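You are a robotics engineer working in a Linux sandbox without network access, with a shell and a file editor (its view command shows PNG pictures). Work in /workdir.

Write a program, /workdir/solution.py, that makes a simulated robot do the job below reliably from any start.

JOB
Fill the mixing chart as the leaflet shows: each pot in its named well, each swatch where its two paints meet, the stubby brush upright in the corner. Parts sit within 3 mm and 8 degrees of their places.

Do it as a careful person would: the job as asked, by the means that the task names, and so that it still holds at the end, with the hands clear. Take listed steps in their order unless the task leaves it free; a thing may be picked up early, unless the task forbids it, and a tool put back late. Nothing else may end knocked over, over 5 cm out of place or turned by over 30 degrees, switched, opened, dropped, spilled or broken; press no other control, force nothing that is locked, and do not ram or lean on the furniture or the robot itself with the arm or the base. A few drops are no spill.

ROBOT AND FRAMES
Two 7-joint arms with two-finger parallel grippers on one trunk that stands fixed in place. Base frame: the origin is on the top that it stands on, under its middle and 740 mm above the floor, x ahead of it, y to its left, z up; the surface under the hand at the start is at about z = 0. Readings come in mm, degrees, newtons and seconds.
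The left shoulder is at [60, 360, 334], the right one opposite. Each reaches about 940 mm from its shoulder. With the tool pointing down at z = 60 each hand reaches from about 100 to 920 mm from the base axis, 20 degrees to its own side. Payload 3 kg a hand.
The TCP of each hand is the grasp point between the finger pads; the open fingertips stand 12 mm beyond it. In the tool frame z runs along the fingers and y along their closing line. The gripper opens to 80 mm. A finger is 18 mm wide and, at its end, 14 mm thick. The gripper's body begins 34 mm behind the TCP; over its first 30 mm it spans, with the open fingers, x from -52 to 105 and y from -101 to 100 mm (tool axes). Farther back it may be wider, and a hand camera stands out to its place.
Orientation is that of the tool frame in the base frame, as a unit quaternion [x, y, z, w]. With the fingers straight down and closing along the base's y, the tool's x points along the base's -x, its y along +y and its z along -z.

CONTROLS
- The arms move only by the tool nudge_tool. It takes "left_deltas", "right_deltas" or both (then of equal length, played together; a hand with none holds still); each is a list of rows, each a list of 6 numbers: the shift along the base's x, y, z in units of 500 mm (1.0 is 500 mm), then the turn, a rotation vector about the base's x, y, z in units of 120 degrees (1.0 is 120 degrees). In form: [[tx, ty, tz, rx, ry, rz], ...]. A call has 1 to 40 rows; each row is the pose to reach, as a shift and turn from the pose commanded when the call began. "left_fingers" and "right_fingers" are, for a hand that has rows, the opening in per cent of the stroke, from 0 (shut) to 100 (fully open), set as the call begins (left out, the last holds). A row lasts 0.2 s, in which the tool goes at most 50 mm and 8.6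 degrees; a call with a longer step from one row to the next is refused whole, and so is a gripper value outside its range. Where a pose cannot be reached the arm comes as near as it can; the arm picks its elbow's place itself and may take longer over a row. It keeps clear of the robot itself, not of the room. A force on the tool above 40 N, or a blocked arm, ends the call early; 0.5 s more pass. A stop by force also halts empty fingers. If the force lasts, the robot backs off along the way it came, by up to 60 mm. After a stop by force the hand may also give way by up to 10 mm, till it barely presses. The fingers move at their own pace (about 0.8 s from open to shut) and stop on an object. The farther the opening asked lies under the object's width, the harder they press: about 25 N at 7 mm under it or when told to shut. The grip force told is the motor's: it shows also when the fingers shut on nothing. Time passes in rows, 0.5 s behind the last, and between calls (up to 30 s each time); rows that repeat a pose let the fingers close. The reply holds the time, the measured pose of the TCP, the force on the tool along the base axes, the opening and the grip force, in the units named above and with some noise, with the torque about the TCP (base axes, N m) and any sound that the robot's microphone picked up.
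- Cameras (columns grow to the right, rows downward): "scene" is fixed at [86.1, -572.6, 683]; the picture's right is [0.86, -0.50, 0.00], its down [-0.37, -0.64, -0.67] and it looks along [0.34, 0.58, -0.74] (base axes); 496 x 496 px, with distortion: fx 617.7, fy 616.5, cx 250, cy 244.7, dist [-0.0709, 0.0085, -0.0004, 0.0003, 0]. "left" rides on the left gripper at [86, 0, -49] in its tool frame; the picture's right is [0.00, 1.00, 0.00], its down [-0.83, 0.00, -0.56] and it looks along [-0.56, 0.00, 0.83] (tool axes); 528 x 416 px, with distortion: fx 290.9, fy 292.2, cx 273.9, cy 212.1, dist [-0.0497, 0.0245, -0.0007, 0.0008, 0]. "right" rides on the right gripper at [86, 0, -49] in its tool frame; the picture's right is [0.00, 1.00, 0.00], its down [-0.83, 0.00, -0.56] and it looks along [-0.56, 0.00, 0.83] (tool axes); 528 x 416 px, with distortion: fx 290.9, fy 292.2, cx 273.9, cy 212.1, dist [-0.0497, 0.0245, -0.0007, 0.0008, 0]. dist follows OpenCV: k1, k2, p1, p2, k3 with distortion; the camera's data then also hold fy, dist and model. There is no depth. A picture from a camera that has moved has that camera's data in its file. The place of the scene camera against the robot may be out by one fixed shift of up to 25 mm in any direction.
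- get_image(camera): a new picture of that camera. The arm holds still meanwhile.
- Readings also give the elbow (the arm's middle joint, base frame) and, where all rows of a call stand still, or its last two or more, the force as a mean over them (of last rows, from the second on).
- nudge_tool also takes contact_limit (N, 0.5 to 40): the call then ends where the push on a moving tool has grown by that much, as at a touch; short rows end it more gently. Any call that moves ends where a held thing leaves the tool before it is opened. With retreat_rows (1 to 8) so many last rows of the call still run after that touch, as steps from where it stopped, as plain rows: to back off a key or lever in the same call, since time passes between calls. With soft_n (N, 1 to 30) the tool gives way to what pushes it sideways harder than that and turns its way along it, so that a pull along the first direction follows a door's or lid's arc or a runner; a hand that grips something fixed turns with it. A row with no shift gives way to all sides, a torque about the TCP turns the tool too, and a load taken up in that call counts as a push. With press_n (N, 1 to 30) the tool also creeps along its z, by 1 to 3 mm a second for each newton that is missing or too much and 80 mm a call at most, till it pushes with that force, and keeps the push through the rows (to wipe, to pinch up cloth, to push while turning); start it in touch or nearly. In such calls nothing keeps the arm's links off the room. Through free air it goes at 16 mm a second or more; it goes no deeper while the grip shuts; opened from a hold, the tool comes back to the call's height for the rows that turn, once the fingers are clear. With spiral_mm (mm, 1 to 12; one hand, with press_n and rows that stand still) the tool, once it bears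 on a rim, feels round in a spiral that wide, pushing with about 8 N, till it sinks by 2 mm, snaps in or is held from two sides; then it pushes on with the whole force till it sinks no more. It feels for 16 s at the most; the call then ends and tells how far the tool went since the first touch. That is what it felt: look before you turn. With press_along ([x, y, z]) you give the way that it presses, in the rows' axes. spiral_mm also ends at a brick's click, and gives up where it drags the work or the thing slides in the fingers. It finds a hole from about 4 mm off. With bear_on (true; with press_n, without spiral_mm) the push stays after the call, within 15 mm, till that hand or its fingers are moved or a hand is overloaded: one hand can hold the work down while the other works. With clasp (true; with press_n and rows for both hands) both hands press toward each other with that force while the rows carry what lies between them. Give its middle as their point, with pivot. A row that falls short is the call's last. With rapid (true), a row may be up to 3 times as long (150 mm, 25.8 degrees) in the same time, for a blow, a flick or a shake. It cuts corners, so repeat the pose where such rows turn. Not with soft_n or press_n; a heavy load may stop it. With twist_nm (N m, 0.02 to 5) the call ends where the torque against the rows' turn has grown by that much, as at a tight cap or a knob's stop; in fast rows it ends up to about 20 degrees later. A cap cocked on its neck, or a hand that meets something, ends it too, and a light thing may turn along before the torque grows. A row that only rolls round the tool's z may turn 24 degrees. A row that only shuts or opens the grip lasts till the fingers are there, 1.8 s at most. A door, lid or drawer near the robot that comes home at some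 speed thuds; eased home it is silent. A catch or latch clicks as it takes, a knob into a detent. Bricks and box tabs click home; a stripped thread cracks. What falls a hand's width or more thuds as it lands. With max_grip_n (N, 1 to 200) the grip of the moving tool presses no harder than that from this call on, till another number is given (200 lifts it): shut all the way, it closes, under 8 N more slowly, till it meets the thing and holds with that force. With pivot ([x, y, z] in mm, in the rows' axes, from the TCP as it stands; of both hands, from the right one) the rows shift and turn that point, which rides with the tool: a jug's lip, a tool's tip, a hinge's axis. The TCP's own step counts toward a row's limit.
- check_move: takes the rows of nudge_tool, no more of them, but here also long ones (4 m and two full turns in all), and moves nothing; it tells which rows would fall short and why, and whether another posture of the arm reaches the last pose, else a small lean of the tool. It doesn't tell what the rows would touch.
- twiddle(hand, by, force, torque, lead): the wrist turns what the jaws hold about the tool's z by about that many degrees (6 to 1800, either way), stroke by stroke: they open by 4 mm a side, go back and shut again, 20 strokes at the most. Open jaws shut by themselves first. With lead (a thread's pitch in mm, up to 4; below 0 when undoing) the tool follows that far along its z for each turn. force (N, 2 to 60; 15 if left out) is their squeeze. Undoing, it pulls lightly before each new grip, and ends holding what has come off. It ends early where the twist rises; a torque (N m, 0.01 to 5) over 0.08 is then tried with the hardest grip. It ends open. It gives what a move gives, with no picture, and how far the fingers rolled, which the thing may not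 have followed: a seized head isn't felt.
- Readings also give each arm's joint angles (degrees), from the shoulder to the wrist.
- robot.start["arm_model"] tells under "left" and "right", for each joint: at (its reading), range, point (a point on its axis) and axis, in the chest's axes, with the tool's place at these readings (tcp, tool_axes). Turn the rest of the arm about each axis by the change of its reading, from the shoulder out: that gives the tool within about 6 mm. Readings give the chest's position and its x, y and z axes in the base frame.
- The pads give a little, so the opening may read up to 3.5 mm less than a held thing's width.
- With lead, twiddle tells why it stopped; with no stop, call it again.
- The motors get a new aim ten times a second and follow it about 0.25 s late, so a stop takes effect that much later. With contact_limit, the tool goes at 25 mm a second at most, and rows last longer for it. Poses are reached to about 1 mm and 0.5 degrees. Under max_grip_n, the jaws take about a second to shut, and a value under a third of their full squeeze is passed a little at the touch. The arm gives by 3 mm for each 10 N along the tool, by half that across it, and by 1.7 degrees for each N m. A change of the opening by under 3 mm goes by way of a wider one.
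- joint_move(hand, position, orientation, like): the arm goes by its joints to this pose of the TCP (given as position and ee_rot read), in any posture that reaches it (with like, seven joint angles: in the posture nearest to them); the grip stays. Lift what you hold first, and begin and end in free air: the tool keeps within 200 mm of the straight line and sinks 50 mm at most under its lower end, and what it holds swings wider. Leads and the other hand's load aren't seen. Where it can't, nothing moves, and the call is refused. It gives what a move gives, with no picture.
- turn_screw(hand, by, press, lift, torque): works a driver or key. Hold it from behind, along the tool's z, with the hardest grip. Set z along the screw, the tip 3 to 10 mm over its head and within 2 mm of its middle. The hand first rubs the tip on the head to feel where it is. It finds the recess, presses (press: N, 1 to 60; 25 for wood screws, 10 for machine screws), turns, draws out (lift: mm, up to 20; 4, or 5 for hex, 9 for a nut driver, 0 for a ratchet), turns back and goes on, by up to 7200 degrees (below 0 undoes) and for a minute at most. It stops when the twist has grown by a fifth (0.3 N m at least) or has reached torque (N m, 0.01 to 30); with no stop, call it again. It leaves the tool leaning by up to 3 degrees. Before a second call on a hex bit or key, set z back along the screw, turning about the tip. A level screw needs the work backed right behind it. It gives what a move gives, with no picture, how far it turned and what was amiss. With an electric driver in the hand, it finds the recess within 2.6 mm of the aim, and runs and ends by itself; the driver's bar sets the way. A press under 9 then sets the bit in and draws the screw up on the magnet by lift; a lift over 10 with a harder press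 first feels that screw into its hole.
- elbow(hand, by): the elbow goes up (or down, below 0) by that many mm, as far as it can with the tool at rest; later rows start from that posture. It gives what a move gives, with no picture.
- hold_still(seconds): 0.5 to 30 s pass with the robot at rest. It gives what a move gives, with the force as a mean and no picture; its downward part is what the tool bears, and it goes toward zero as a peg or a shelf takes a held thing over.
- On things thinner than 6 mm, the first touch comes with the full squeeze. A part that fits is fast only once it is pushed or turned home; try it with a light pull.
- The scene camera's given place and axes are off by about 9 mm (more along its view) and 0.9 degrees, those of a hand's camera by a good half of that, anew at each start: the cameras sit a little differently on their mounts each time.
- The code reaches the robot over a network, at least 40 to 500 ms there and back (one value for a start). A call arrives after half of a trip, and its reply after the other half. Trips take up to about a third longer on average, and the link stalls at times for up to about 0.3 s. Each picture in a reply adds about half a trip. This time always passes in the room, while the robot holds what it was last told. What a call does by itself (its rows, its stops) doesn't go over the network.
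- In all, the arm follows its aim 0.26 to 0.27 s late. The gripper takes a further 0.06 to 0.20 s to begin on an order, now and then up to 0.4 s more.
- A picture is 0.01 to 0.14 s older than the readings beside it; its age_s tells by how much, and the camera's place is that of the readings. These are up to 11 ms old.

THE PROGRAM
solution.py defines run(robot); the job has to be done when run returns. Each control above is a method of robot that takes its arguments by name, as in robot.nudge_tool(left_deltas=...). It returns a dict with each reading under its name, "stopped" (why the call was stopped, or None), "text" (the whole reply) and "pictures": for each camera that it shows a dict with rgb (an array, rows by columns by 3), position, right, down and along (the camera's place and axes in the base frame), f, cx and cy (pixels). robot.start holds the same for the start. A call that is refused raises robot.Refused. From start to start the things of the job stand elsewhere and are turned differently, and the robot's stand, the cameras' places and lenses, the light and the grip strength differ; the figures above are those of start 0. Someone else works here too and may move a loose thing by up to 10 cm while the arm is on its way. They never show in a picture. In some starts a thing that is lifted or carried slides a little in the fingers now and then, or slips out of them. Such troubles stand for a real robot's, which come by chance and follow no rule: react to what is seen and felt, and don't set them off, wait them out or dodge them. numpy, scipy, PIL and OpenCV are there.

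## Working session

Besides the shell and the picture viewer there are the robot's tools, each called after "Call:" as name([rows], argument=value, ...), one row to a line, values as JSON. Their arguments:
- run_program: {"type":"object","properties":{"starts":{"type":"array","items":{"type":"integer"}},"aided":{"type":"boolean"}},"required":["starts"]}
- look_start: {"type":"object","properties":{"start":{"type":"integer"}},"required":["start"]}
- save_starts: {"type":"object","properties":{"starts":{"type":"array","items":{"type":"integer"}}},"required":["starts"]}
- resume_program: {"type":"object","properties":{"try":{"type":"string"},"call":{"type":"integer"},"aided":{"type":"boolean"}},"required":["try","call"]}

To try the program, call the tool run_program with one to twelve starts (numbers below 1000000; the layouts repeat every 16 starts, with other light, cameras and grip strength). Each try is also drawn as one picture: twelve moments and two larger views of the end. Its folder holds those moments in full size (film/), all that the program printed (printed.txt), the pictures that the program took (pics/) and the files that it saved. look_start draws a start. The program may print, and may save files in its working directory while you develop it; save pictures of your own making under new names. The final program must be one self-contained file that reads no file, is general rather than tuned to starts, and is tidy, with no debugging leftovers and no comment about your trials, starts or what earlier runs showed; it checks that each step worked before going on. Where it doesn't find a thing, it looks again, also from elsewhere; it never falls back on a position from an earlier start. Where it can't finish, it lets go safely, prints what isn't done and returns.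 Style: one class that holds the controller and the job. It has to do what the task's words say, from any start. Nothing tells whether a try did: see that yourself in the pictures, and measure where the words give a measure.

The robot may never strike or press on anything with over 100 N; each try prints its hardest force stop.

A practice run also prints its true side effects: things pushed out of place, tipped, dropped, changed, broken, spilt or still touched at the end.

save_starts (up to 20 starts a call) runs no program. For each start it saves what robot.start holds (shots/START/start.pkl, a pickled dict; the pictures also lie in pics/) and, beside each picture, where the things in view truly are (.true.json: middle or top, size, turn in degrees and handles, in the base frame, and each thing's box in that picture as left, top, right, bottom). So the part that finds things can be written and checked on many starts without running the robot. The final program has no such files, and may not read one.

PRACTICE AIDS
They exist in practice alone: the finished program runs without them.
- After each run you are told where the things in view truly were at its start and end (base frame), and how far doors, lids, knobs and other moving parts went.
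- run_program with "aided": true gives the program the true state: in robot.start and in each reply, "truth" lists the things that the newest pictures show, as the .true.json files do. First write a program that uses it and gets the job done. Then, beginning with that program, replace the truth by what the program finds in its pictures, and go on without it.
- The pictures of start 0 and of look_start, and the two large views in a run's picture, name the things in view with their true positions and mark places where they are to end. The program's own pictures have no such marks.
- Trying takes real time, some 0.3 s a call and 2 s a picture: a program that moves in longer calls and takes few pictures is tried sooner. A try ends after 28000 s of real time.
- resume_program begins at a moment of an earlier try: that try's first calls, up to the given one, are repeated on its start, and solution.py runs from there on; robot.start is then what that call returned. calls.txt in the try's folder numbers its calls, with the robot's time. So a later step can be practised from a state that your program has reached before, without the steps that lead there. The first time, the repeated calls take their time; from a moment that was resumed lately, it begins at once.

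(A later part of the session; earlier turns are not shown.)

Call:
run_program(starts=[97,98,99,100,101,102,106,107,108,109,110,111])

```text
start 97: the program ran to its end; ended at 1063 s after 538 calls; force stops 0; side effects: none; picture: runs/017_start97/film.png
truly, at the start (base frame, mm): yellow sample pot middle [356.0, 554.0, 17.0], turned -5.0 degrees; magenta sample pot middle [355.0, 632.0, 17.0], turned -5.0 degrees; black sample pot middle [393.0, 462.0, 17.0], turned 178.0 degrees; white sample pot middle [298.0, 474.0, 17.0], turned -131.0 degrees; blue sample pot middle [464.0, 467.0, 17.0], turned -79.0 degrees; cream swatch middle [134.0, -92.0, 10.0], turned -41.0 degrees; pale pink swatch middle [397.0, -307.0, 10.0], turned 25.0 degrees; mint swatch middle [172.0, 222.0, 10.0], turned 149.0 degrees; grey swatch middle [82.0, 78.0, 10.0], turned 160.0 degrees; leaf green swatch middle [528.0, -257.0, 10.0], turned 62.0 degrees; violet swatch middle [487.0, -346.0, 10.0], turned 71.0 degrees; teal swatch middle [303.0, -44.0, 10.0], turned -138.0 degrees; navy swatch middle [166.0, 23.0, 10.0], turned 42.0 degrees; orange swatch middle [275.0, -240.0, 10.0], turned -120.0 degrees; crimson swatch middle [478.0, -57.0, 10.0], turned 47.0 degrees; brown swatch middle [477.0, -153.0, 10.0], turned -179.0 degrees
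truly, at the end (base frame, mm): yellow sample pot middle [421.0, 232.0, 31.0], turned -64.0 degrees; magenta sample pot middle [421.0, 171.0, 31.0], turned -80.0 degrees; green sample pot middle [421.0, 108.0, 31.0], turned 19.0 degrees; black sample pot middle [421.0, 47.0, 31.0], turned 118.0 degrees; white sample pot middle [368.0, 296.0, 31.0], turned -176.0 degrees; blue sample pot middle [318.0, 296.0, 31.0], turned -109.0 degrees; red sample pot middle [269.0, 295.0, 31.0], turned 40.0 degrees; cream swatch middle [368.0, 232.0, 24.0], turned 90.0 degrees; pale pink swatch middle [369.0, 170.0, 24.0], turned 90.0 degrees; mint swatch middle [368.0, 108.0, 24.0], turned 91.0 degrees; grey swatch middle [368.0, 46.0, 24.0], turned 90.0 degrees; leaf green swatch middle [318.0, 232.0, 24.0], turned 90.0 degrees; violet swatch middle [319.0, 170.0, 24.0], turned 90.0 degrees; teal swatch middle [319.0, 108.0, 24.0], turned -90.0 degrees; navy swatch middle [319.0, 46.0, 24.0], turned -90.0 degrees; orange swatch middle [269.0, 232.0, 24.0], turned -90.0 degrees
The chart is complete.
calls 538 real 1800 pecks 40 []

start 98: the program ran to its end; ended at 971 s after 541 calls; force stops 0; side effects: none; picture: runs/017_start98/film.png
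truly, at the start (base frame, mm): yellow sample pot middle [167.0, 170.0, 17.0], turned -55.0 degrees; magenta sample pot middle [402.0, 275.0, 17.0], turned -177.0 degrees; green sample pot middle [234.0, 402.0, 17.0], turned -90.0 degrees; black sample pot middle [301.0, 383.0, 17.0], turned -154.0 degrees; white sample pot middle [146.0, 68.0, 17.0], turned -118.0 degrees; blue sample pot middle [341.0, 275.0, 17.0], turned -106.0 degrees; red sample pot middle [394.0, 431.0, 17.0], turned -146.0 degrees; cream swatch middle [611.0, -152.0, 10.0], turned -104.0 degrees; pale pink swatch middle [144.0, -227.0, 10.0], turned 86.0 degrees; mint swatch middle [332.0, -170.0, 10.0], turned 70.0 degrees; grey swatch middle [147.0, -117.0, 10.0], turned 89.0 degrees; leaf green swatch middle [453.0, -355.0, 10.0], turned 23.0 degrees; violet swatch middle [268.0, -261.0, 10.0], turned 116.0 degrees; teal swatch middle [531.0, -243.0, 10.0], turned 74.0 degrees; navy swatch middle [253.0, -139.0, 10.0], turned 128.0 degrees; orange swatch middle [440.0, -180.0, 10.0], turned 88.0 degrees
truly, at the end (base frame, mm): yellow sample pot middle [420.0, 132.0, 31.0], turned -85.0 degrees; magenta sample pot middle [420.0, 70.0, 31.0], turned 168.0 degrees; green sample pot middle [421.0, 8.0, 31.0], turned -60.0 degrees; black sample pot middle [421.0, -54.0, 31.0], turned 177.0 degrees; white sample pot middle [369.0, 196.0, 31.0], turned -149.0 degrees; blue sample pot middle [320.0, 196.0, 31.0], turned -107.0 degrees; red sample pot middle [269.0, 196.0, 31.0], turned -176.0 degrees; cream swatch middle [368.0, 132.0, 24.0], turned -90.0 degrees; pale pink swatch middle [368.0, 70.0, 24.0], turned -90.0 degrees; mint swatch middle [369.0, 9.0, 24.0], turned 90.0 degrees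; grey swatch middle [369.0, -54.0, 24.0], turned 90.0 degrees; leaf green swatch middle [319.0, 132.0, 24.0], turned 90.0 degrees; violet swatch middle [319.0, 70.0, 24.0], turned 90.0 degrees; teal swatch middle [319.0, 8.0, 24.0], turned 90.0 degrees; navy swatch middle [318.0, -54.0, 24.0], turned 90.0 degrees; orange swatch middle [269.0, 132.0, 24.0], turned 90.0 degrees
The chart is complete.
calls 541 real 1689 pecks 30 ['316:slid']

start 99: the program ran to its end; ended at 1222 s after 571 calls; force stops 0; side effects: none; picture: runs/017_start99/film.png
truly, at the start (base frame, mm): yellow sample pot middle [318.0, 410.0, 17.0], turned -165.0 degrees; magenta sample pot middle [576.0, 389.0, 17.0], turned -171.0 degrees; green sample pot middle [201.0, 430.0, 17.0], turned 126.0 degrees; black sample pot middle [297.0, 354.0, 17.0], turned 47.0 degrees; white sample pot middle [449.0, 372.0, 17.0], turned 12.0 degrees; blue sample pot middle [221.0, 285.0, 17.0], turned 45.0 degrees; red sample pot middle [359.0, 296.0, 17.0], turned -131.0 degrees; cream swatch middle [256.0, -155.0, 10.0], turned -131.0 degrees; pale pink swatch middle [110.0, 65.0, 10.0], turned 47.0 degrees; mint swatch middle [209.0, -335.0, 10.0], turned 28.0 degrees; grey swatch middle [453.0, 95.0, 10.0], turned -43.0 degrees; leaf green swatch middle [332.0, -183.0, 10.0], turned 53.0 degrees; violet swatch middle [476.0, -337.0, 10.0], turned 119.0 degrees; teal swatch middle [381.0, -249.0, 10.0], turned -104.0 degrees; navy swatch middle [192.0, -212.0, 10.0], turned 98.0 degrees; orange swatch middle [345.0, -319.0, 10.0], turned 130.0 degrees
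truly, at the end (base frame, mm): yellow sample pot middle [371.0, 132.0, 31.0], turned 150.0 degrees; magenta sample pot middle [371.0, 70.0, 31.0], turned 144.0 degrees; green sample pot middle [371.0, 9.0, 31.0], turned 96.0 degrees; black sample pot middle [371.0, -54.0, 31.0], turned 16.0 degrees; white sample pot middle [320.0, 195.0, 31.0], turned 13.0 degrees; blue sample pot middle [270.0, 195.0, 31.0], turned -60.0 degrees; red sample pot middle [219.0, 196.0, 31.0], turned -116.0 degrees; cream swatch middle [319.0, 132.0, 24.0], turned -90.0 degrees; pale pink swatch middle [319.0, 70.0, 24.0], turned 90.0 degrees; mint swatch middle [319.0, 8.0, 24.0], turned -90.0 degrees; grey swatch middle [319.0, -54.0, 24.0], turned -89.0 degrees; leaf green swatch middle [269.0, 132.0, 24.0], turned 90.0 degrees; violet swatch middle [269.0, 70.0, 24.0], turned -90.0 degrees; teal swatch middle [269.0, 8.0, 24.0], turned -90.0 degrees; navy swatch middle [269.0, -54.0, 24.0], turned 90.0 degrees; orange swatch middle [219.0, 132.0, 24.0], turned 90.0 degrees
The chart is complete.
calls 571 real 2048 pecks 39 ['191:right arm refuses way', '200:right arm refuses way', '353:not where it was: leaf green', 'seek leaf green', '467:slid']

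start 100: the program ran to its end; ended at 1027 s after 548 calls; force stops 0; side effects: none; picture: runs/017_start100/film.png
truly, at the start (base frame, mm): magenta sample pot middle [200.0, 483.0, 17.0], turned -27.0 degrees; green sample pot middle [309.0, 464.0, 17.0], turned -36.0 degrees; black sample pot middle [207.0, 579.0, 17.0], turned 172.0 degrees; white sample pot middle [398.0, 482.0, 17.0], turned 45.0 degrees; blue sample pot middle [307.0, 634.0, 17.0], turned -18.0 degrees; red sample pot middle [487.0, 550.0, 17.0], turned -162.0 degrees; cream swatch middle [258.0, -135.0, 10.0], turned 104.0 degrees; pale pink swatch middle [315.0, -314.0, 10.0], turned -139.0 degrees; mint swatch middle [160.0, -163.0, 10.0], turned 65.0 degrees; grey swatch middle [391.0, -109.0, 10.0], turned -136.0 degrees; leaf green swatch middle [188.0, -9.0, 10.0], turned 176.0 degrees; violet swatch middle [289.0, -43.0, 10.0], turned 145.0 degrees; teal swatch middle [439.0, -38.0, 10.0], turned -170.0 degrees; navy swatch middle [525.0, -84.0, 10.0], turned -86.0 degrees; orange swatch middle [225.0, -226.0, 10.0], turned 133.0 degrees; crimson swatch middle [325.0, -203.0, 10.0], turned 132.0 degrees
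truly, at the end (base frame, mm): yellow sample pot middle [423.0, 232.0, 31.0], turned 113.0 degrees; magenta sample pot middle [422.0, 169.0, 31.0], turned -102.0 degrees; green sample pot middle [422.0, 107.0, 31.0], turned -19.0 degrees; black sample pot middle [422.0, 45.0, 31.0], turned 67.0 degrees; white sample pot middle [370.0, 294.0, 31.0], turned 15.0 degrees; blue sample pot middle [320.0, 295.0, 31.0], turned -35.0 degrees; red sample pot middle [271.0, 295.0, 31.0], turned 169.0 degrees; cream swatch middle [370.0, 232.0, 24.0], turned 89.0 degrees; pale pink swatch middle [370.0, 169.0, 24.0], turned -90.0 degrees; mint swatch middle [370.0, 107.0, 24.0], turned 90.0 degrees; grey swatch middle [369.0, 46.0, 24.0], turned -90.0 degrees; leaf green swatch middle [320.0, 231.0, 24.0], turned 90.0 degrees; violet swatch middle [320.0, 169.0, 24.0], turned -90.0 degrees; teal swatch middle [320.0, 108.0, 24.0], turned -90.0 degrees; navy swatch middle [320.0, 46.0, 24.0], turned -90.0 degrees; orange swatch middle [271.0, 232.0, 24.0], turned 90.0 degrees
The chart is complete.
calls 548 real 1931 pecks 46 ['122:green pot slipped out of fingers', 'seek green pot']

start 101: the program ran to its end; ended at 1339 s after 685 calls; force stops 0; side effects: none; picture: runs/017_start101/film.png
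truly, at the start (base frame, mm): yellow sample pot middle [411.0, 386.0, 17.0], turned -155.0 degrees; magenta sample pot middle [185.0, 271.0, 17.0], turned 53.0 degrees; green sample pot middle [212.0, 409.0, 17.0], turned 144.0 degrees; black sample pot middle [292.0, 367.0, 17.0], turned -46.0 degrees; white sample pot middle [508.0, 276.0, 17.0], turned -77.0 degrees; blue sample pot middle [488.0, 350.0, 17.0], turned -24.0 degrees; red sample pot middle [589.0, 376.0, 17.0], turned 150.0 degrees; cream swatch middle [489.0, -201.0, 10.0], turned 180.0 degrees; pale pink swatch middle [240.0, -221.0, 10.0], turned -171.0 degrees; mint swatch middle [380.0, -86.0, 10.0], turned 6.0 degrees; grey swatch middle [448.0, -306.0, 10.0], turned 61.0 degrees; leaf green swatch middle [282.0, -99.0, 10.0], turned 61.0 degrees; violet swatch middle [239.0, -359.0, 10.0], turned -69.0 degrees; teal swatch middle [435.0, -418.0, 10.0], turned -166.0 degrees; navy swatch middle [298.0, -309.0, 10.0], turned -51.0 degrees; orange swatch middle [148.0, -42.0, 10.0], turned -145.0 degrees
truly, at the end (base frame, mm): yellow sample pot middle [422.0, 181.0, 31.0], turned 176.0 degrees; magenta sample pot middle [422.0, 119.0, 31.0], turned 37.0 degrees; green sample pot middle [421.0, 58.0, 31.0], turned 99.0 degrees; black sample pot middle [421.0, -3.0, 31.0], turned -76.0 degrees; white sample pot middle [540.0, 292.0, 15.0], turned -44.0 degrees; blue sample pot middle [319.0, 244.0, 31.0], turned -39.0 degrees; red sample pot middle [269.0, 246.0, 31.0], turned 105.0 degrees; cream swatch middle [369.0, 181.0, 24.0], turned -90.0 degrees; pale pink swatch middle [369.0, 120.0, 24.0], turned -90.0 degrees; mint swatch middle [369.0, 58.0, 24.0], turned 90.0 degrees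; grey swatch middle [369.0, -4.0, 24.0], turned 90.0 degrees; leaf green swatch middle [319.0, 181.0, 24.0], turned 90.0 degrees; violet swatch middle [319.0, 120.0, 24.0], turned -90.0 degrees; teal swatch middle [319.0, 58.0, 24.0], turned -90.0 degrees; navy swatch middle [319.0, -4.0, 24.0], turned -89.0 degrees; orange swatch middle [270.0, 182.0, 24.0], turned -90.0 degrees
Not in place: white pot.
calls 685 real 2414 pecks 34 ['106:right arm refuses way', '177:white pot slipped out of fingers', 'seek white pot', '454:slid', '516:crimson slipped out of fingers', 'seek crimson']

start 102: the program ran to its end; ended at 1002 s after 591 calls; force stops 0; side effects: none; picture: runs/017_start102/film.png
truly, at the start (base frame, mm): yellow sample pot middle [512.0, 381.0, 17.0], turned -148.0 degrees; magenta sample pot middle [497.0, 71.0, 17.0], turned 177.0 degrees; green sample pot middle [373.0, 368.0, 17.0], turned 18.0 degrees; black sample pot middle [286.0, 447.0, 17.0], turned -39.0 degrees; white sample pot middle [427.0, 517.0, 17.0], turned 162.0 degrees; cream swatch middle [255.0, -251.0, 10.0], turned -71.0 degrees; pale pink swatch middle [482.0, -358.0, 10.0], turned -37.0 degrees; mint swatch middle [362.0, -233.0, 10.0], turned -116.0 degrees; grey swatch middle [452.0, -220.0, 10.0], turned 105.0 degrees; leaf green swatch middle [627.0, -215.0, 10.0], turned 99.0 degrees; violet swatch middle [421.0, -277.0, 10.0], turned 15.0 degrees; teal swatch middle [275.0, -187.0, 10.0], turned 25.0 degrees; orange swatch middle [302.0, -309.0, 10.0], turned 5.0 degrees; crimson swatch middle [440.0, -151.0, 10.0], turned 126.0 degrees; brown swatch middle [498.0, -90.0, 10.0], turned 63.0 degrees; stubby brush middle [317.0, 325.0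, 40.0], turned 85.0 degrees
truly, at the end (base frame, mm): yellow sample pot middle [421.0, 132.0, 31.0], turned -178.0 degrees; magenta sample pot middle [421.0, 70.0, 31.0], turned 177.0 degrees; green sample pot middle [422.0, 8.0, 31.0], turned 4.0 degrees; black sample pot middle [422.0, -54.0, 31.0], turned -100.0 degrees; white sample pot middle [370.0, 196.0, 31.0], turned 119.0 degrees; blue sample pot middle [319.0, 195.0, 31.0], turned 63.0 degrees; red sample pot middle [269.0, 196.0, 31.0], turned 122.0 degrees; cream swatch middle [369.0, 132.0, 24.0], turned -90.0 degrees; pale pink swatch middle [369.0, 70.0, 24.0], turned 90.0 degrees; mint swatch middle [369.0, 8.0, 24.0], turned -90.0 degrees; grey swatch middle [369.0, -54.0, 24.0], turned 90.0 degrees; leaf green swatch middle [319.0, 132.0, 24.0], turned 90.0 degrees; violet swatch middle [319.0, 70.0, 24.0], turned 90.0 degrees; teal swatch middle [319.0, 8.0, 24.0], turned 90.0 degrees; navy swatch middle [319.0, -54.0, 24.0], turned -90.0 degrees; orange swatch middle [269.0, 132.0, 24.0], turned 90.0 degrees
The chart is complete.
calls 591 real 1674 pecks 37 ['189:not where it was: blue pot', 'seek blue pot', '255:slid']

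start 106: the program ran to its end; ended at 1426 s after 629 calls; force stops 0; side effects: none; picture: runs/017_start106/film.png
truly, at the start (base frame, mm): yellow sample pot middle [275.0, 535.0, 17.0], turned 74.0 degrees; magenta sample pot middle [488.0, 647.0, 17.0], turned -65.0 degrees; green sample pot middle [466.0, 499.0, 17.0], turned -92.0 degrees; white sample pot middle [238.0, 604.0, 17.0], turned -19.0 degrees; blue sample pot middle [403.0, 442.0, 17.0], turned 166.0 degrees; red sample pot middle [363.0, 387.0, 17.0], turned 40.0 degrees; cream swatch middle [182.0, 3.0, 10.0], turned -165.0 degrees; pale pink swatch middle [102.0, -54.0, 10.0], turned -14.0 degrees; mint swatch middle [369.0, -206.0, 10.0], turned -153.0 degrees; grey swatch middle [512.0, -191.0, 10.0], turned -106.0 degrees; leaf green swatch middle [498.0, -93.0, 10.0], turned 117.0 degrees; violet swatch middle [265.0, -70.0, 10.0], turned 121.0 degrees; teal swatch middle [352.0, -52.0, 10.0], turned 177.0 degrees; navy swatch middle [41.0, -149.0, 10.0], turned -49.0 degrees; orange swatch middle [361.0, -289.0, 10.0], turned 171.0 degrees; crimson swatch middle [328.0, -343.0, 10.0], turned 99.0 degrees
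truly, at the end (base frame, mm): yellow sample pot middle [420.0, 233.0, 31.0], turned 14.0 degrees; magenta sample pot middle [421.0, 169.0, 31.0], turned 125.0 degrees; green sample pot middle [421.0, 108.0, 31.0], turned -152.0 degrees; black sample pot middle [421.0, 46.0, 31.0], turned 154.0 degrees; white sample pot middle [369.0, 295.0, 31.0], turned -79.0 degrees; blue sample pot middle [319.0, 295.0, 31.0], turned 136.0 degrees; red sample pot middle [269.0, 295.0, 31.0], turned 10.0 degrees; cream swatch middle [369.0, 232.0, 24.0], turned 90.0 degrees; pale pink swatch middle [369.0, 169.0, 24.0], turned -90.0 degrees; mint swatch middle [369.0, 108.0, 24.0], turned -90.0 degrees; grey swatch middle [369.0, 45.0, 24.0], turned -90.0 degrees; leaf green swatch middle [319.0, 232.0, 24.0], turned 90.0 degrees; violet swatch middle [319.0, 170.0, 24.0], turned 90.0 degrees; teal swatch middle [319.0, 108.0, 24.0], turned -90.0 degrees; navy swatch middle [319.0, 46.0, 24.0], turned 90.0 degrees; orange swatch middle [269.0, 232.0, 24.0], turned -90.0 degrees
The chart is complete.
calls 629 real 2398 pecks 36 ['108:magenta pot slipped out of fingers', 'seek magenta pot', '158:slid', '218:slid', '314:not where it was: pale pink', 'seek pale pink', '418:slid', '438:teal slipped out of fingers', 'seek teal', '477:no clear way for arm', '479:no clear way for arm', '486:left arm refuses way', '490:no clear way for arm', '546:slid']

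start 107: the program ran to its end; ended at 993 s after 539 calls; force stops 0; side effects: none; picture: runs/017_start107/film.png
truly, at the start (base frame, mm): yellow sample pot middle [395.0, 444.0, 17.0], turned 179.0 degrees; magenta sample pot middle [259.0, 485.0, 17.0], turned -126.0 degrees; green sample pot middle [503.0, 115.0, 17.0], turned -19.0 degrees; black sample pot middle [175.0, 434.0, 17.0], turned -88.0 degrees; white sample pot middle [432.0, 517.0, 17.0], turned -104.0 degrees; blue sample pot middle [423.0, 659.0, 17.0], turned -139.0 degrees; red sample pot middle [553.0, 446.0, 17.0], turned 21.0 degrees; cream swatch middle [379.0, -25.0, 10.0], turned 172.0 degrees; pale pink swatch middle [287.0, -67.0, 10.0], turned 165.0 degrees; mint swatch middle [470.0, -93.0, 10.0], turned -7.0 degrees; grey swatch middle [170.0, 172.0, 10.0], turned -59.0 degrees; violet swatch middle [404.0, -111.0, 10.0], turned 68.0 degrees; teal swatch middle [192.0, -146.0, 10.0], turned -100.0 degrees; navy swatch middle [287.0, -153.0, 10.0], turned 17.0 degrees; crimson swatch middle [141.0, -140.0, 10.0], turned -78.0 degrees; brown swatch middle [485.0, -172.0, 10.0], turned -12.0 degrees
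truly, at the end (base frame, mm): yellow sample pot middle [421.0, 232.0, 31.0], turned 149.0 degrees; magenta sample pot middle [422.0, 170.0, 31.0], turned 175.0 degrees; green sample pot middle [422.0, 108.0, 31.0], turned -18.0 degrees; black sample pot middle [421.0, 46.0, 31.0], turned -164.0 degrees; white sample pot middle [369.0, 295.0, 31.0], turned -134.0 degrees; blue sample pot middle [318.0, 296.0, 31.0], turned -124.0 degrees; red sample pot middle [269.0, 295.0, 31.0], turned -70.0 degrees; cream swatch middle [369.0, 232.0, 24.0], turned -90.0 degrees; pale pink swatch middle [369.0, 170.0, 24.0], turned 90.0 degrees; mint swatch middle [369.0, 107.0, 24.0], turned 90.0 degrees; grey swatch middle [369.0, 45.0, 24.0], turned -90.0 degrees; leaf green swatch middle [319.0, 232.0, 24.0], turned 90.0 degrees; violet swatch middle [319.0, 170.0, 24.0], turned 90.0 degrees; teal swatch middle [319.0, 108.0, 24.0], turned -90.0 degrees; navy swatch middle [319.0, 46.0, 24.0], turned 90.0 degrees; orange swatch middle [269.0, 232.0, 24.0], turned 90.0 degrees
The chart is complete.
calls 539 real 1810 pecks 35 ['474:not where it was: maroon', 'seek maroon']

start 108: the program ran to its end; ended at 1347 s after 763 calls; force stops 0; side effects: none; picture: runs/017_start108/film.png
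truly, at the start (base frame, mm): yellow sample pot middle [93.0, 185.0, 17.0], turned 49.0 degrees; magenta sample pot middle [658.0, 288.0, 17.0], turned 54.0 degrees; green sample pot middle [504.0, 419.0, 17.0], turned -124.0 degrees; black sample pot middle [463.0, 311.0, 17.0], turned 159.0 degrees; white sample pot middle [388.0, 278.0, 17.0], turned 68.0 degrees; blue sample pot middle [308.0, 270.0, 17.0], turned -29.0 degrees; red sample pot middle [175.0, 149.0, 17.0], turned -64.0 degrees; cream swatch middle [103.0, -16.0, 10.0], turned 50.0 degrees; pale pink swatch middle [267.0, -176.0, 10.0], turned -164.0 degrees; mint swatch middle [141.0, -73.0, 10.0], turned -176.0 degrees; grey swatch middle [348.0, -238.0, 10.0], turned 155.0 degrees; leaf green swatch middle [338.0, -171.0, 10.0], turned 16.0 degrees; violet swatch middle [189.0, 37.0, 10.0], turned 144.0 degrees; teal swatch middle [432.0, -138.0, 10.0], turned -139.0 degrees; navy swatch middle [405.0, -337.0, 10.0], turned 82.0 degrees; orange swatch middle [220.0, -258.0, 10.0], turned -23.0 degrees
truly, at the end (base frame, mm): yellow sample pot middle [421.0, 132.0, 31.0], turned 65.0 degrees; magenta sample pot middle [422.0, 70.0, 31.0], turned 24.0 degrees; green sample pot middle [421.0, 8.0, 31.0], turned -167.0 degrees; black sample pot middle [422.0, -54.0, 31.0], turned 115.0 degrees; white sample pot middle [369.0, 195.0, 31.0], turned 68.0 degrees; blue sample pot middle [320.0, 194.0, 31.0], turned -30.0 degrees; red sample pot middle [269.0, 195.0, 31.0], turned -63.0 degrees; cream swatch middle [370.0, 132.0, 24.0], turned -90.0 degrees; pale pink swatch middle [369.0, 70.0, 24.0], turned -90.0 degrees; mint swatch middle [369.0, 8.0, 24.0], turned -90.0 degrees; grey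 swatch middle [370.0, -54.0, 24.0], turned 91.0 degrees; leaf green swatch middle [319.0, 132.0, 24.0], turned 90.0 degrees; violet swatch middle [319.0, 70.0, 24.0], turned 90.0 degrees; teal swatch middle [319.0, 8.0, 24.0], turned -90.0 degrees; navy swatch middle [320.0, -54.0, 24.0], turned 90.0 degrees; orange swatch middle [269.0, 132.0, 24.0], turned 90.0 degrees
The chart is complete.
calls 763 real 2206 pecks 62 ['88:right arm refuses way', '95:right arm refuses way', '127:slid', 'seek magenta pot', '164:slid', '245:not where it was: red pot', 'seek red pot', '325:slid', '371:slid', '383:unsure', '401:slid', '428:unsure', '446:slid', '462:unsure']

start 109: the program ran to its end; ended at 1015 s after 573 calls; force stops 0; side effects: none; picture: runs/017_start109/film.png
truly, at the start (base frame, mm): yellow sample pot middle [256.0, 349.0, 17.0], turned -169.0 degrees; magenta sample pot middle [406.0, 266.0, 17.0], turned 124.0 degrees; green sample pot middle [243.0, 193.0, 17.0], turned -175.0 degrees; black sample pot middle [159.0, 67.0, 17.0], turned -106.0 degrees; white sample pot middle [170.0, -16.0, 17.0], turned 7.0 degrees; blue sample pot middle [487.0, 200.0, 17.0], turned 75.0 degrees; red sample pot middle [330.0, 242.0, 17.0], turned -36.0 degrees; cream swatch middle [408.0, -309.0, 10.0], turned -49.0 degrees; pale pink swatch middle [396.0, -442.0, 10.0], turned 177.0 degrees; mint swatch middle [463.0, -313.0, 10.0], turned -78.0 degrees; grey swatch middle [225.0, -292.0, 10.0], turned -118.0 degrees; leaf green swatch middle [322.0, -260.0, 10.0], turned -29.0 degrees; violet swatch middle [370.0, -378.0, 10.0], turned 107.0 degrees; teal swatch middle [420.0, -238.0, 10.0], turned -130.0 degrees; navy swatch middle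 [512.0, -517.0, 10.0], turned 151.0 degrees; orange swatch middle [304.0, -433.0, 10.0], turned -166.0 degrees
truly, at the end (base frame, mm): yellow sample pot middle [421.0, 33.0, 31.0], turned -124.0 degrees; magenta sample pot middle [421.0, -30.0, 31.0], turned 94.0 degrees; green sample pot middle [421.0, -92.0, 31.0], turned 155.0 degrees; black sample pot middle [421.0, -154.0, 31.0], turned -151.0 degrees; white sample pot middle [369.0, 94.0, 31.0], turned -8.0 degrees; blue sample pot middle [319.0, 94.0, 31.0], turned 75.0 degrees; red sample pot middle [268.0, 96.0, 31.0], turned -36.0 degrees; cream swatch middle [369.0, 31.0, 24.0], turned 90.0 degrees; pale pink swatch middle [369.0, -30.0, 24.0], turned -90.0 degrees; mint swatch middle [369.0, -92.0, 24.0], turned 90.0 degrees; grey swatch middle [369.0, -155.0, 24.0], turned 90.0 degrees; leaf green swatch middle [319.0, 32.0, 24.0], turned -90.0 degrees; violet swatch middle [319.0, -30.0, 24.0], turned 90.0 degrees; teal swatch middle [319.0, -92.0, 24.0], turned -90.0 degrees; navy swatch middle [319.0, -154.0, 24.0], turned -90.0 degrees; orange swatch middle [269.0, 32.0, 24.0], turned -90.0 degrees
The chart is complete.
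calls 573 real 1628 pecks 35 ['88:no clear way for arm', '286:fingers got no hold of mint', 'seek mint', '380:violet slipped out of fingers', 'seek violet', '422:slid']

start 110: the program ran to its end; ended at 897 s after 497 calls; force stops 0; side effects: none; picture: runs/017_start110/film.png
truly, at the start (base frame, mm): yellow sample pot middle [274.0, 487.0, 17.0], turned -109.0 degrees; magenta sample pot middle [429.0, 400.0, 17.0], turned 47.0 degrees; green sample pot middle [211.0, 401.0, 17.0], turned -31.0 degrees; black sample pot middle [388.0, 511.0, 17.0], turned 54.0 degrees; white sample pot middle [458.0, 508.0, 17.0], turned -62.0 degrees; blue sample pot middle [313.0, 433.0, 17.0], turned 3.0 degrees; red sample pot middle [258.0, 543.0, 17.0], turned 67.0 degrees; cream swatch middle [257.0, -109.0, 10.0], turned 33.0 degrees; pale pink swatch middle [414.0, -110.0, 10.0], turned 159.0 degrees; mint swatch middle [322.0, -135.0, 10.0], turned -14.0 degrees; grey swatch middle [304.0, -57.0, 10.0], turned -6.0 degrees; leaf green swatch middle [428.0, -185.0, 10.0], turned 39.0 degrees; violet swatch middle [391.0, -260.0, 10.0], turned 137.0 degrees; teal swatch middle [482.0, -30.0, 10.0], turned 78.0 degrees; navy swatch middle [606.0, -130.0, 10.0], turned 95.0 degrees; orange swatch middle [159.0, -19.0, 10.0], turned 78.0 degrees
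truly, at the end (base frame, mm): yellow sample pot middle [420.0, 233.0, 31.0], turned -169.0 degrees; magenta sample pot middle [420.0, 171.0, 31.0], turned 17.0 degrees; green sample pot middle [420.0, 109.0, 31.0], turned -76.0 degrees; black sample pot middle [419.0, 48.0, 31.0], turned -22.0 degrees; white sample pot middle [367.0, 297.0, 31.0], turned -108.0 degrees; blue sample pot middle [318.0, 297.0, 31.0], turned -27.0 degrees; red sample pot middle [268.0, 297.0, 31.0], turned 7.0 degrees; cream swatch middle [368.0, 234.0, 24.0], turned 90.0 degrees; pale pink swatch middle [367.0, 171.0, 24.0], turned -90.0 degrees; mint swatch middle [367.0, 109.0, 24.0], turned 90.0 degrees; grey swatch middle [366.0, 47.0, 24.0], turned -90.0 degrees; leaf green swatch middle [317.0, 234.0, 24.0], turned 90.0 degrees; violet swatch middle [317.0, 172.0, 24.0], turned -90.0 degrees; teal swatch middle [317.0, 110.0, 24.0], turned 90.0 degrees; navy swatch middle [317.0, 48.0, 24.0], turned 90.0 degrees; orange swatch middle [267.0, 234.0, 24.0], turned 89.0 degrees
The chart is complete.
calls 497 real 1662 pecks 41 []

start 111: the program ran to its end; ended at 2536 s after 1516 calls; force stops 0; side effects: none; picture: runs/017_start111/film.png
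truly, at the start (base frame, mm): yellow sample pot middle [115.0, 176.0, 17.0], turned -84.0 degrees; magenta sample pot middle [459.0, 504.0, 17.0], turned 77.0 degrees; green sample pot middle [283.0, 471.0, 17.0], turned -175.0 degrees; black sample pot middle [565.0, 411.0, 17.0], turned -98.0 degrees; white sample pot middle [478.0, 390.0, 17.0], turned -141.0 degrees; blue sample pot middle [348.0, 521.0, 17.0], turned 146.0 degrees; red sample pot middle [187.0, 194.0, 17.0], turned -119.0 degrees; cream swatch middle [190.0, -70.0, 10.0], turned -6.0 degrees; pale pink swatch middle [502.0, 111.0, 10.0], turned 96.0 degrees; mint swatch middle [441.0, -380.0, 10.0], turned -105.0 degrees; grey swatch middle [363.0, -116.0, 10.0], turned -141.0 degrees; leaf green swatch middle [334.0, -235.0, 10.0], turned -148.0 degrees; violet swatch middle [268.0, -97.0, 10.0], turned -3.0 degrees; teal swatch middle [512.0, -303.0, 10.0], turned -101.0 degrees; navy swatch middle [420.0, -314.0, 10.0], turned 65.0 degrees; orange swatch middle [579.0, -201.0, 10.0], turned 103.0 degrees
truly, at the end (base frame, mm): yellow sample pot middle [421.0, 182.0, 31.0], turned -114.0 degrees; magenta sample pot middle [421.0, 120.0, 31.0], turned 17.0 degrees; green sample pot middle [421.0, 58.0, 31.0], turned 111.0 degrees; black sample pot middle [420.0, -4.0, 31.0], turned -142.0 degrees; white sample pot middle [369.0, 245.0, 31.0], turned 160.0 degrees; blue sample pot middle [318.0, 245.0, 31.0], turned 86.0 degrees; red sample pot middle [269.0, 245.0, 31.0], turned -118.0 degrees; cream swatch middle [452.0, 440.0, 10.0], turned 120.0 degrees; pale pink swatch middle [369.0, 120.0, 24.0], turned 90.0 degrees; mint swatch middle [369.0, 58.0, 24.0], turned -90.0 degrees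; grey swatch middle [369.0, -4.0, 24.0], turned -90.0 degrees; leaf green swatch middle [319.0, 182.0, 24.0], turned -90.0 degrees; violet swatch middle [319.0, 120.0, 24.0], turned 90.0 degrees; teal swatch middle [319.0, 58.0, 24.0], turned -90.0 degrees; navy swatch middle [319.0, -4.0, 24.0], turned 90.0 degrees; orange swatch middle [269.0, 182.0, 24.0], turned 90.0 degrees
Not in place: cream swatch, crimson swatch.
CRASH g[0])
    ~~~~~~~~~~^^^^^^^^^^^^
  File "solution.py", line 1281, in place
    self.pick(plan)
    ~~~~~~~~~^^^^^^
  File "solution.py", line 1418, in pick
    if self.n > 1500: raise SystemError('too many calls')
                      ^^^^^^^^^^^^^^^^^^^^^^^^^^^^^^^^^^^
SystemError: too many calls

calls 1516 real 3796 pecks 46 ['seek magenta pot', 'seek black pot', '213:slid', 'seek white pot', '253:slid', '322:slid', '343:slid', '363:slid', '383:slid', '403:slid', '423:slid', '443:slid', '463:slid', '483:slid']
```

```bash
cd /workdir; awk '$1>=296 && $1<=365' runs/017_start111/log.txt | grep -v -E " jm | track |BOARD" | cut -c1-170 | head -75; grep -E "GAUGE" runs/017_start111/log.txt | grep -E "SLID|UNSURE" | cut -c1-120 | awk 'NR%4==1'
```

```text
 296  551.8  1104   fingers 0 28.9 40.7 F [0.5, 0.3, 0.5]
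 297  553.0  1106   sl [186.1 193.2  76. ] err [-0.34  1.39  0.7  -0.   -0.   -0.  ]  F [0.2, 0.0, -0.2] dq 7.0 w 28.9 
 300  556.1  1112   look right 55
 300  556.1  1115 GAUGE red pot ok [-0.1 -0.6 -0.2  0.   0.1 -0. ] 0.81
 301  559.4  1118   sl [267.6 246.4  51.8] err [ 0.06  0.62 -0.9   0.09  0.02 -0.21] 6 F [0.4, -0.2, -0.4] dq 5.0 w 28.9 
 302  560.8  1120   sl [267.6 246.4  37.8] err [ 0.16  0.32  8.8  -0.07 -0.02  0.2 ] 3.5 F [1.0, -1.6, 0.0] dq 0.0 w 28.9 stopped in row 4 (
 302  560.8  1120   peck [-0.18 -0.2   6.31] [1.89 0.06 0.  ]
 303  561.6  1120   sl [268.1 245.5  51.8] err [0.46 0.28 0.3  0.09 0.02 0.3 ] 6 F [-0.5, -0.4, -0.5] dq 1.0 w 28.9 
 304  563.6  1122   sl [268.1 245.5  37.8] err [-0.14  0.18  2.3   0.09  0.02  0.3 ] 3.5 F [1.0, -0.4, 0.0] dq 1.0 w 28.9 stopped in row 6 (
 304  563.6  1122   peck [ 0.76 -0.52 -0.2 ] [0.85 0.66 0.  ]
 304  563.6  1122 INSERT red pot right True 2 [ 0.76 -0.53 -0.2 ] [268.  245.7  40.1] y121 t0
 305  565.2  1123   fingers 37.4 38.0 0.0 F [0.2, -0.3, 0.7]
 306  566.5  1124   sl [268.1 245.6  90.1] err [-0.31  0.74 -0.    0.06  0.01 -0.18]  F [0.2, 0.2, -0.4] dq 6.0 w 38.0 
 308  567.5  1126   look right 56
 308  567.5  1127 TRACK red pot seated ok [ 0.03 -0.69  0.    0.    0.    0.  ] sup 0.78
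 308  567.5  1145 PLAN cream swatch [190. -71.  10.] [-0. -0.  1.] ('left', '[189.7 -71.3  21.5] y-5 t0', 38, 'final', False)
 313  583.3  1155   fingers 38.0 37.1 0.2 F [0.0, 0.4, -0.4]
 315  584.4  1157   look left 57
 315  584.4  1158 TRACK cream swatch loose ok [ 1.51  0.42  0.   -0.   -0.    0.14] sup 0.78
 316  585.6  1159   sl [191.2 -70.9  71.5] err [-0.37 -0.18  0.5   0.11 -0.01 -0.15]  F [-0.3, 0.3, -0.4] dq 0.0 w 37.1 
 317  588.3  1160   sl [191.2 -70.9  21.5] err [ 1.13 -0.68  0.1   0.11 -0.01 -0.15] 5 F [0.3, -0.4, -0.5] dq 9.0 w 37.1 
 318  589.7  1162   fingers 0 21.1 39.9 F [-0.3, 0.9, -0.5]
 319  591.5  1163   sl [191.4 -71.1  71.5] err [ 1.25  0.99  0.2   0.09 -0.   -0.11]  F [-1.1, -0.2, 0.0] dq 9.0 w 20.9 
 322  595.1  1168   look left 58
 322  595.1  1172 GAUGE cream swatch SLID [-0.1  0.2  3.2  0.  -0.8 -0. ] 0.80
 326  601.8  1185   look left 59
 326  601.8  1187 GAUGE cream swatch ok [-0.1  0.  -0.2  0.2 -0.1  0. ] 0.85
 327  605.2  1190   sl [449.4 437.5  24.6] err [ 1.73 -0.86 -0.54  0.13 -0.09 -0.03] 4 F [0.0, -0.5, 0.1] dq 9.0 w 20.9 
 328  606.4  1191   sl [449.4 437.5  -1.4] err [ 1.53 -0.76 23.46  0.13 -0.09 -0.03] 3 F [-0.5, -0.2, -0.1] dq 0.0 w 20.9 stopped in row 3 (
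 329  608.0  1192   fingers 29.4 29.0 0.1 F [-0.5, -0.5, 0.7]
 330  609.1  1193   sl [449.8 437.3  68.4] err [-1.25 -0.97 -0.23  0.1  -0.07 -0.02]  F [-0.3, -0.1, 0.0] dq 10.0 w 29.0 
 332  610.3  1195   look left 60
 332  610.3  1195 TRACK cream swatch loose ok [-0.95  1.25  0.    0.    0.   -0.04] sup 0.80
 332  610.3  1203 PLAN cream swatch [451. 437.  10.] [-0. -0.  1.] ('left', '[450.5 437.3  21.5] y30 t0', 60, 'final', False)
 334  617.9  1207   fingers 60.0 60.1 0.1 F [-0.2, -0.7, -0.4]
 336  619.0  1209   look left 61
 336  619.0  1209 TRACK cream swatch loose ok [ 2.53 -1.46  0.   -0.   -0.    0.35] sup 0.81
 337  620.1  1210   sl [453.1 435.9  71.5] err [-0.08 -0.57 -1.2   0.22  0.06 -0.2 ]  F [0.3, 0.0, 0.3] dq 0.0 w 60.1 
 338  622.8  1212   sl [453.1 435.9  21.5] err [ 0.12 -0.77  0.3  -0.22 -0.06 -0.2 ] 5 F [0.1, -0.3, -0.8] dq 10.0 w 60.1 
 339  624.7  1213   fingers 0 42.8 39.8 F [0.2, 1.3, 1.4]
 340  625.7  1215   sl [453.1 435.7  71.5] err [-0.01  0.42 -0.4  -0.25 -0.19 -0.15]  F [0.1, -0.4, -0.4] dq 10.0 w 42.8 
 343  629.2  1219   look left 62
 343  629.2  1222 GAUGE cream swatch SLID [ 1.5  1.3  3.2 -0.2 -0.5 -0.2] 0.88
 346  633.9  1229   look left 63
 346  633.9  1230 GAUGE cream swatch ok [ 0.  -0.3  0.1  0.  -0.3  0.2] 0.90
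 347  636.8  1232   sl [450.3 438.3  25.1] err [ 0.08 -0.31  0.33 -0.07 -0.14 -0.14] 4 F [0.0, 0.0, 0.1] dq 9.0 w 42.8 
 348  638.2  1234   sl [450.3 438.3  -0.9] err [ 0.38 -0.21 22.83 -0.07 -0.14 -0.14] 3 F [1.0, 0.4, 1.3] dq 1.0 w 42.8 stopped in row 4 (
 349  639.6  1234   fingers 51.3 50.8 0.1 F [-0.6, 0.6, 0.1]
 350  640.6  1235   sl [450.4 438.3  68.5] err [ 0.08  0.84 -0.14 -0.06 -0.11 -0.1 ]  F [-1.1, 0.1, -0.2] dq 10.0 w 50.8 
 352  641.7  1237   look left 64
 352  641.7  1237 TRACK cream swatch loose ok [ 0.57  2.06  0.   -0.    0.    0.57] sup 0.84
 352  641.7  1242 PLAN cream swatch [451. 439.  10.] [ 0. -0.  1.] ('left', '[450.8 438.7  21.5] y31 t0', 60, 'final', False)
 354  647.8  1244   fingers 60.0 60.0 0.0 F [0.3, -0.3, -0.1]
 356  649.0  1246   look left 65
 356  649.0  1247 TRACK cream swatch loose ok [ 0.08 -0.11  0.    0.   -0.   -0.34] sup 0.79
 357  650.2  1248   sl [450.9 438.5  71.5] err [ 0.05 -0.34 -0.4  -0.16 -0.28  0.36]  F [0.0, 1.0, -0.9] dq 0.0 w 60.0 
 358  652.8  1250   sl [450.9 438.5  21.5] err [-0.45 -0.44  1.2   0.25 -0.05 -0.23] 5 F [0.5, -0.3, -0.5] dq 10.0 w 60.0 
 359  654.2  1251   fingers 0 42.9 39.9 F [0.2, 0.9, -0.5]
 360  655.3  1252   sl [450.7 438.4  71.5] err [-0.04  0.07  1.8   0.18  0.43 -0.06]  F [-0.4, -0.1, 0.0] dq 10.0 w 42.9 
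 363  658.7  1257   look left 66
 363  658.7  1260 GAUGE cream swatch SLID [ 1.4  1.1  3.  -0.1 -0.4  0.3] 0.87
 213  398.1   872 GAUGE white pot SLID [ 0.5  2.2  1.2  0.  -3.8  0. ] 0.79
 363  658.7  1260 GAUGE cream swatch SLID [ 1.4  1.1  3.  -0.1 -0.4  0.3] 0.87
 443  774.7  1444 GAUGE cream swatch SLID [ 1.3  1.3  3.1 -0.  -0.2 -0. ] 0.87
 523  889.3  1634 GAUGE cream swatch SLID [ 1.9  1.3  3.8  0.2 -0.2  0.1] 0.84
 603 1004.2  1818 GAUGE pale pink swatch SLID [ 1.6  1.5  3.2 -0.2 -0.  -0.3] 0.85
 690 1140.1  2006 GAUGE pale pink swatch SLID [ 1.8  0.6  3.3 -0.2 -1.2 -0.1] 0.89
 945 1573.0  2586 GAUGE crimson swatch SLID [ 1.9  0.   3.8 -0.  -0.4  0.3] 0.84
1025 1723.1  2787 GAUGE crimson swatch SLID [ 2.4  0.2  3.6  0.1 -0.2  0.6] 0.82
1105 1866.9  2981 GAUGE crimson swatch SLID [ 2.1  0.   3.6  0.1 -0.2 -0.1] 0.85
1185 2011.2  3169 GAUGE crimson swatch SLID [ 1.4  0.1  3.5  0.1 -0.4  0.2] 0.85
1359 2304.5  3515 GAUGE cream swatch SLID [ 1.3  2.3  4.1 -0.   2.  -0.1] 0.83
1455 2446.4  3687 GAUGE cream swatch SLID [ 0.1  2.6  3.3  0.   1.1 -0.1] 0.80
```

```bash
cd /workdir; grep -E "white pot|ROOM|CAL" runs/017_start101/log.txt | cut -c1-190 | grep -v "SCAN (0.1"
```

```text
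  15   26.4    52 ROOM [734. 717.] -476 [562.  63.   6.]
  51   82.0   126 CAL 11 [351.7  119.55  22.02] -89.97 [array([ 3.82,  1.01, -6.37, -0.05,  0.25, -0.09]), array([ 4.29,  0.21,  3.8 , -0.35, -0.08,  0.46])] [734. 717.] -476 [561.76  62.7  
  51   82.0   131 ROOM [743. 724.] -472 [565.  77.   5.]
  96  169.6   363   track white pot loose ok [ 0.23 -0.2  -0.    0.   -0.    0.  ] sup 0.79
 125  226.4   461   track white pot loose ok [ 0.03  0.25 -0.    0.   -0.    0.  ] sup 0.74
 166  305.0   634 PLAN white pot [508. 275.  17.] [ 0. -0.  1.] ('right', '[508.4 275.3  26. ] y30 t0', 46, 'final', False)
 171  318.9   647 TRACK white pot loose ok [0.01 0.12 0.   0.   0.   0.  ] sup 0.90
 177  329.9   658 SLIP joint_move white pot [371.2 244.7  89.9] y45 t-0 None
 177  329.9   658 TROUBLE the white pot slipped out of the fingers 
 177  329.9   658 SEEK white pot
 189  349.6   694 SCAN (0.45,) {} {} missing ['white pot']
 189  349.6   736 SCAN (0.25,) {'tumbled': True} {} missing ['white pot']
 198  384.5   796 SCAN (0.45,) {} {} missing ['white pot']
 198  384.5   885 SCAN (0.25,) {'tumbled': True} {} missing ['white pot']
 226  448.7   975 PLAN white pot [540. 291.  15.] [-1. -0.  0.] None
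 244  487.2  1030 PLAN white pot [540. 291.  15.] [-1. -0.  0.] None
 248  498.0  1051   track white pot loose ok [ 0.2  -0.37  0.    0.   -0.   -0.84] sup 0.71
 261  518.2  1080 PLAN white pot [541. 290.  15.] [-1. -0.  0.] None
 315  654.9  1364   track white pot loose ok [ 1.19  2.97 -0.   -0.    0.   -1.8 ] sup 0.69
 652 1277.0  2341   track white pot loose ok [-0.93 -2.74  0.    0.   -0.    4.31] sup 0.52
 665 1296.7  2367 PLAN white pot [541. 291.  15.] [-1.  0.  0.] None
 674 1314.2  2389 PLAN white pot [541. 291.  15.] [-1.  0.  0.] None
```

```bash
cd /workdir; grep -E "CAL|ROOM" runs/017_start111/log.txt | cut -c1-250; head -42 runs/017_start111/log.txt | grep -E "jm|look" | cut -c1-110 | sed -n 8,40p; grep CAL runs/01[67]*/log.txt | awk '{print $1,$6,$7,$8,$9,$10}' | tr '\n' ';'; echo; grep GAUGE runs/017_start111/log.txt | head -12 | cut -c1-100
```

```text
  15   25.9    45 ROOM [743. 734.] -480 [549.  97.   6.]
  51   80.1   120 CAL 10 [350.36 119.58  22.01] -89.78 [array([-5.03,  0.95,  9.4 ,  0.63,  0.44, -0.18]), array([ 5.21,  1.69,  4.97, -0.13, -0.03,  0.35])] [743. 734.] -480 [548.69  96.73   6.29]
  51   80.1   124 ROOM [741. 727.] -472 [553. 113.   5.]
  12   22.4    33   jm right [ 339.5 -370.1  470.2] y-0 t-0 err 0.5 dq 0.0 [ -2. -51.  -0. 141.  -0.  90.  -2.
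  13   24.8    34   jm left [315.9 420.1 376.6] y60 t4 err 0.2 dq 3.0 [-53. -62.  27. 154.  26.  89.  18.] w 8
  15   25.9    36   look left 3
  16   29.8    47   jm left [393.  286.7 355. ] y27 t20 err 0.3 dq 1.0 [-11. -30.  13. 142.  20.  84.  20.] w 
  17   31.8    48   jm left [390.5 114.5 232. ] y-0 t34 err 0.8 dq 4.0 [ 24.   2.   5. 130.  16.  79.  22.] w 
  19   32.9    50   look left 4
  20   36.1    54   jm left [339.9  96.4 167.4] y70 t9 err 0.4 dq 5.0 [ 40. -11.   3. 160.  20.  28.  95.] w 8
  22   37.2    57   look left 5
  23   41.4    61   jm left [340.  133.4 167.2] y-70 t9 err 0.2 dq 2.0 [ 42. -11.  -1. 157.  -7.  42. -24.] w 
  25   42.5    63   look left 6
  26   45.5    66   jm left [308.  115.6 153.7] y-0 t-1 err 0.7 dq 2.0 [ 43. -14.   2. 166.  -0.  27.  45.] w 
  28   46.6    68   look left 7
  29   49.0    73   jm left [370.2 115.4 135.8] y0 t23 err 0.3 dq 0.0 [ 33.   6.   2. 141.   9.  55.  31.] w 8
  30   50.5    74   jm left [419.  114.9 126.1] y-0 t49 err 0.8 dq 1.0 [ 24.  26.   2. 117.  19.  84.  15.] w 
  32   51.6    76   look left 8
  33   54.4    79   jm left [438.3 247.2 339.3] y-1 t24 err 0.2 dq 0.0 [ 11. -12.   1. 129.  10.  86.   6.] w 
  34   56.5    82   jm left [339.3 370.2 469.9] y0 t-0 err 0.7 dq 0.0 [ -2. -51.  -0. 141.   0.  90.  -2.] w 8
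  35   58.6    84   jm right [ 452.4 -150.4  408.5] y1 t16 err 0.3 dq 0.0 [ 21. -13.   2. 120.  12.  86.  19.]
  36   60.7    87   jm right [389.8 115.5 231.7] y0 t34 err 0.5 dq 0.0 [44. 25.  4. 99. 23. 82. 39.] w 80.1 ar
  38   61.8    91   look right 9
  39   64.0    95   jm right [354.9 137.2 175.7] y-34 t18 err 0.6 dq 2.0 [ 70.  22. -16. 112.  28.  59.  72.] 
  40   65.8    96   jm right [340.4 133.6 167.8] y-70 t9 err 0.7 dq 2.0 [102.  20. -43. 126.  35.  37. 104.] w
  42   66.9    99   look right 10
  43   71.0   103   jm right [339.4  96.6 167.6] y70 t9 err 0.6 dq 1.0 [ 58.  15.   1. 123.  -2.  51.  -9.] w 
  45   72.0   106   look right 11
  46   75.2   109   jm right [308.  115.3 153.2] y-0 t-1 err 0.4 dq 1.0 [ 64.  14.  -1. 130.  -1.  36.  63.] w
  48   76.3   112   look right 12
  49   79.0   115   jm right [419.8 115.  126. ] y0 t49 err 0.6 dq 0.0 [37. 46.  7. 84. 27. 90. 34.] w 80.1 ar
  51   80.1   118   look right 13
  52   85.7   129   jm right [ 522.3 -291.8  253.1] y0 t29 err 0.5 dq 1.0 [  8.   9.  -1. 117.   3.  83.   6.]
  54   86.8   131   look right 14
  55   89.2   134   jm right [ 264.8 -291.7  245.2] y-0 t39 err 0.5 dq 0.0 [ 12. -27.  -0. 158.   7.  87.   9.
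runs/016_start28/log.txt: 11 [350.25 69.73 22.02] -89.97;runs/016_start29/log.txt: 11 [351.03 -29.48 22.02] -90.0;runs/016_start30/log.txt: 11 [351.01 170.25 22.02] -89.97;runs/016_start31/log.txt: 11 [351.58 120.03 22.03] -89.91;runs/016_start32/log.txt: 11 [351.57 169.52 22.02] -89.95;runs/016_start39/log.txt: 11 [350.94 170.49 22.01] -89.99;runs/016_start40/log.txt: 11 [351.42 20.25 22.03] -90.01;runs/016_start41/log.txt: 11 [350.83 168.77 22.03] -89.94;runs/016_start44/log.txt: 11 [351.1 70.47 22.02] -90.0;runs/016_start45/log.txt: 11 [351.53 -30.58 22.03] -89.94;runs/016_start46/log.txt: 11 [350.46 170. 22.03] -89.95;runs/016_start47/log.txt: 10 [350.51 119.04 22.02] -90.04;runs/017_start100/log.txt: 11 [351.33 169.87 22.02] -90.04;runs/017_start101/log.txt: 11 [351.7 119.55 22.02] -89.97;runs/017_start102/log.txt: 11 [350.46 70.63 22.03] -90.01;runs/017_start106/log.txt: 11 [350.75 169.13 22.02] -89.98;runs/017_start107/log.txt: 10 [350.19 169.32 22.02] -90.05;runs/017_start108/log.txt: 10 [350.23 69.38 22.02] -90.18;runs/017_start109/log.txt: 11 [351.52 -30.05 22.02] -90.03;runs/017_start110/log.txt: 10 [350.31 170.47 22.01] -90.05;runs/017_start111/log.txt: 10 [350.36 119.58 22.01] -89.78;runs/017_start97/log.txt: 11 [350.52 170.1 22.02] -89.97;runs/017_start98/log.txt: 11 [350.51 69.55 22.03] -90.04;runs/017_start99/log.txt: 11 [300.5 69.43 22.03] -90.06;
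  91  167.4   430 GAUGE yellow pot ok [ 0.3 -0.5  0.   0.2 -0.3  0. ] 0.84
 115  205.9   479 GAUGE magenta pot ok [-1.4  1.9  0.5 -0.1 -3.2 -0. ] 0.77
 155  301.0   743 GAUGE green pot ok [-0.7  1.8  0.1  0.  -1.3  0. ] 0.79
 174  333.4   784 GAUGE black pot ok [-1.4  1.6  0.4 -0.3 -3.  -0. ] 0.80
 213  398.1   872 GAUGE white pot SLID [ 0.5  2.2  1.2  0.  -3.8  0. ] 0.79
 216  402.7   880 GAUGE white pot ok [-0.7 -0.   0.1 -0.3 -0.2 -0. ] 0.80
 253  466.4   946 GAUGE white pot SLID [-1.5 -0.3 -3.   0.6 -1.   0. ] 0.84
 256  469.8   951 GAUGE white pot ok [-0.4  0.2  0.   0.2  0.1  0. ] 0.85
 276  516.8  1054 GAUGE blue pot ok [-1.   1.9  0.1 -0.  -1.5 -0. ] 0.83
 300  556.1  1115 GAUGE red pot ok [-0.1 -0.6 -0.2  0.   0.1 -0. ] 0.81
 322  595.1  1172 GAUGE cream swatch SLID [-0.1  0.2  3.2  0.  -0.8 -0. ] 0.80
 326  601.8  1187 GAUGE cream swatch ok [-0.1  0.  -0.2  0.2 -0.1  0. ] 0.85
```

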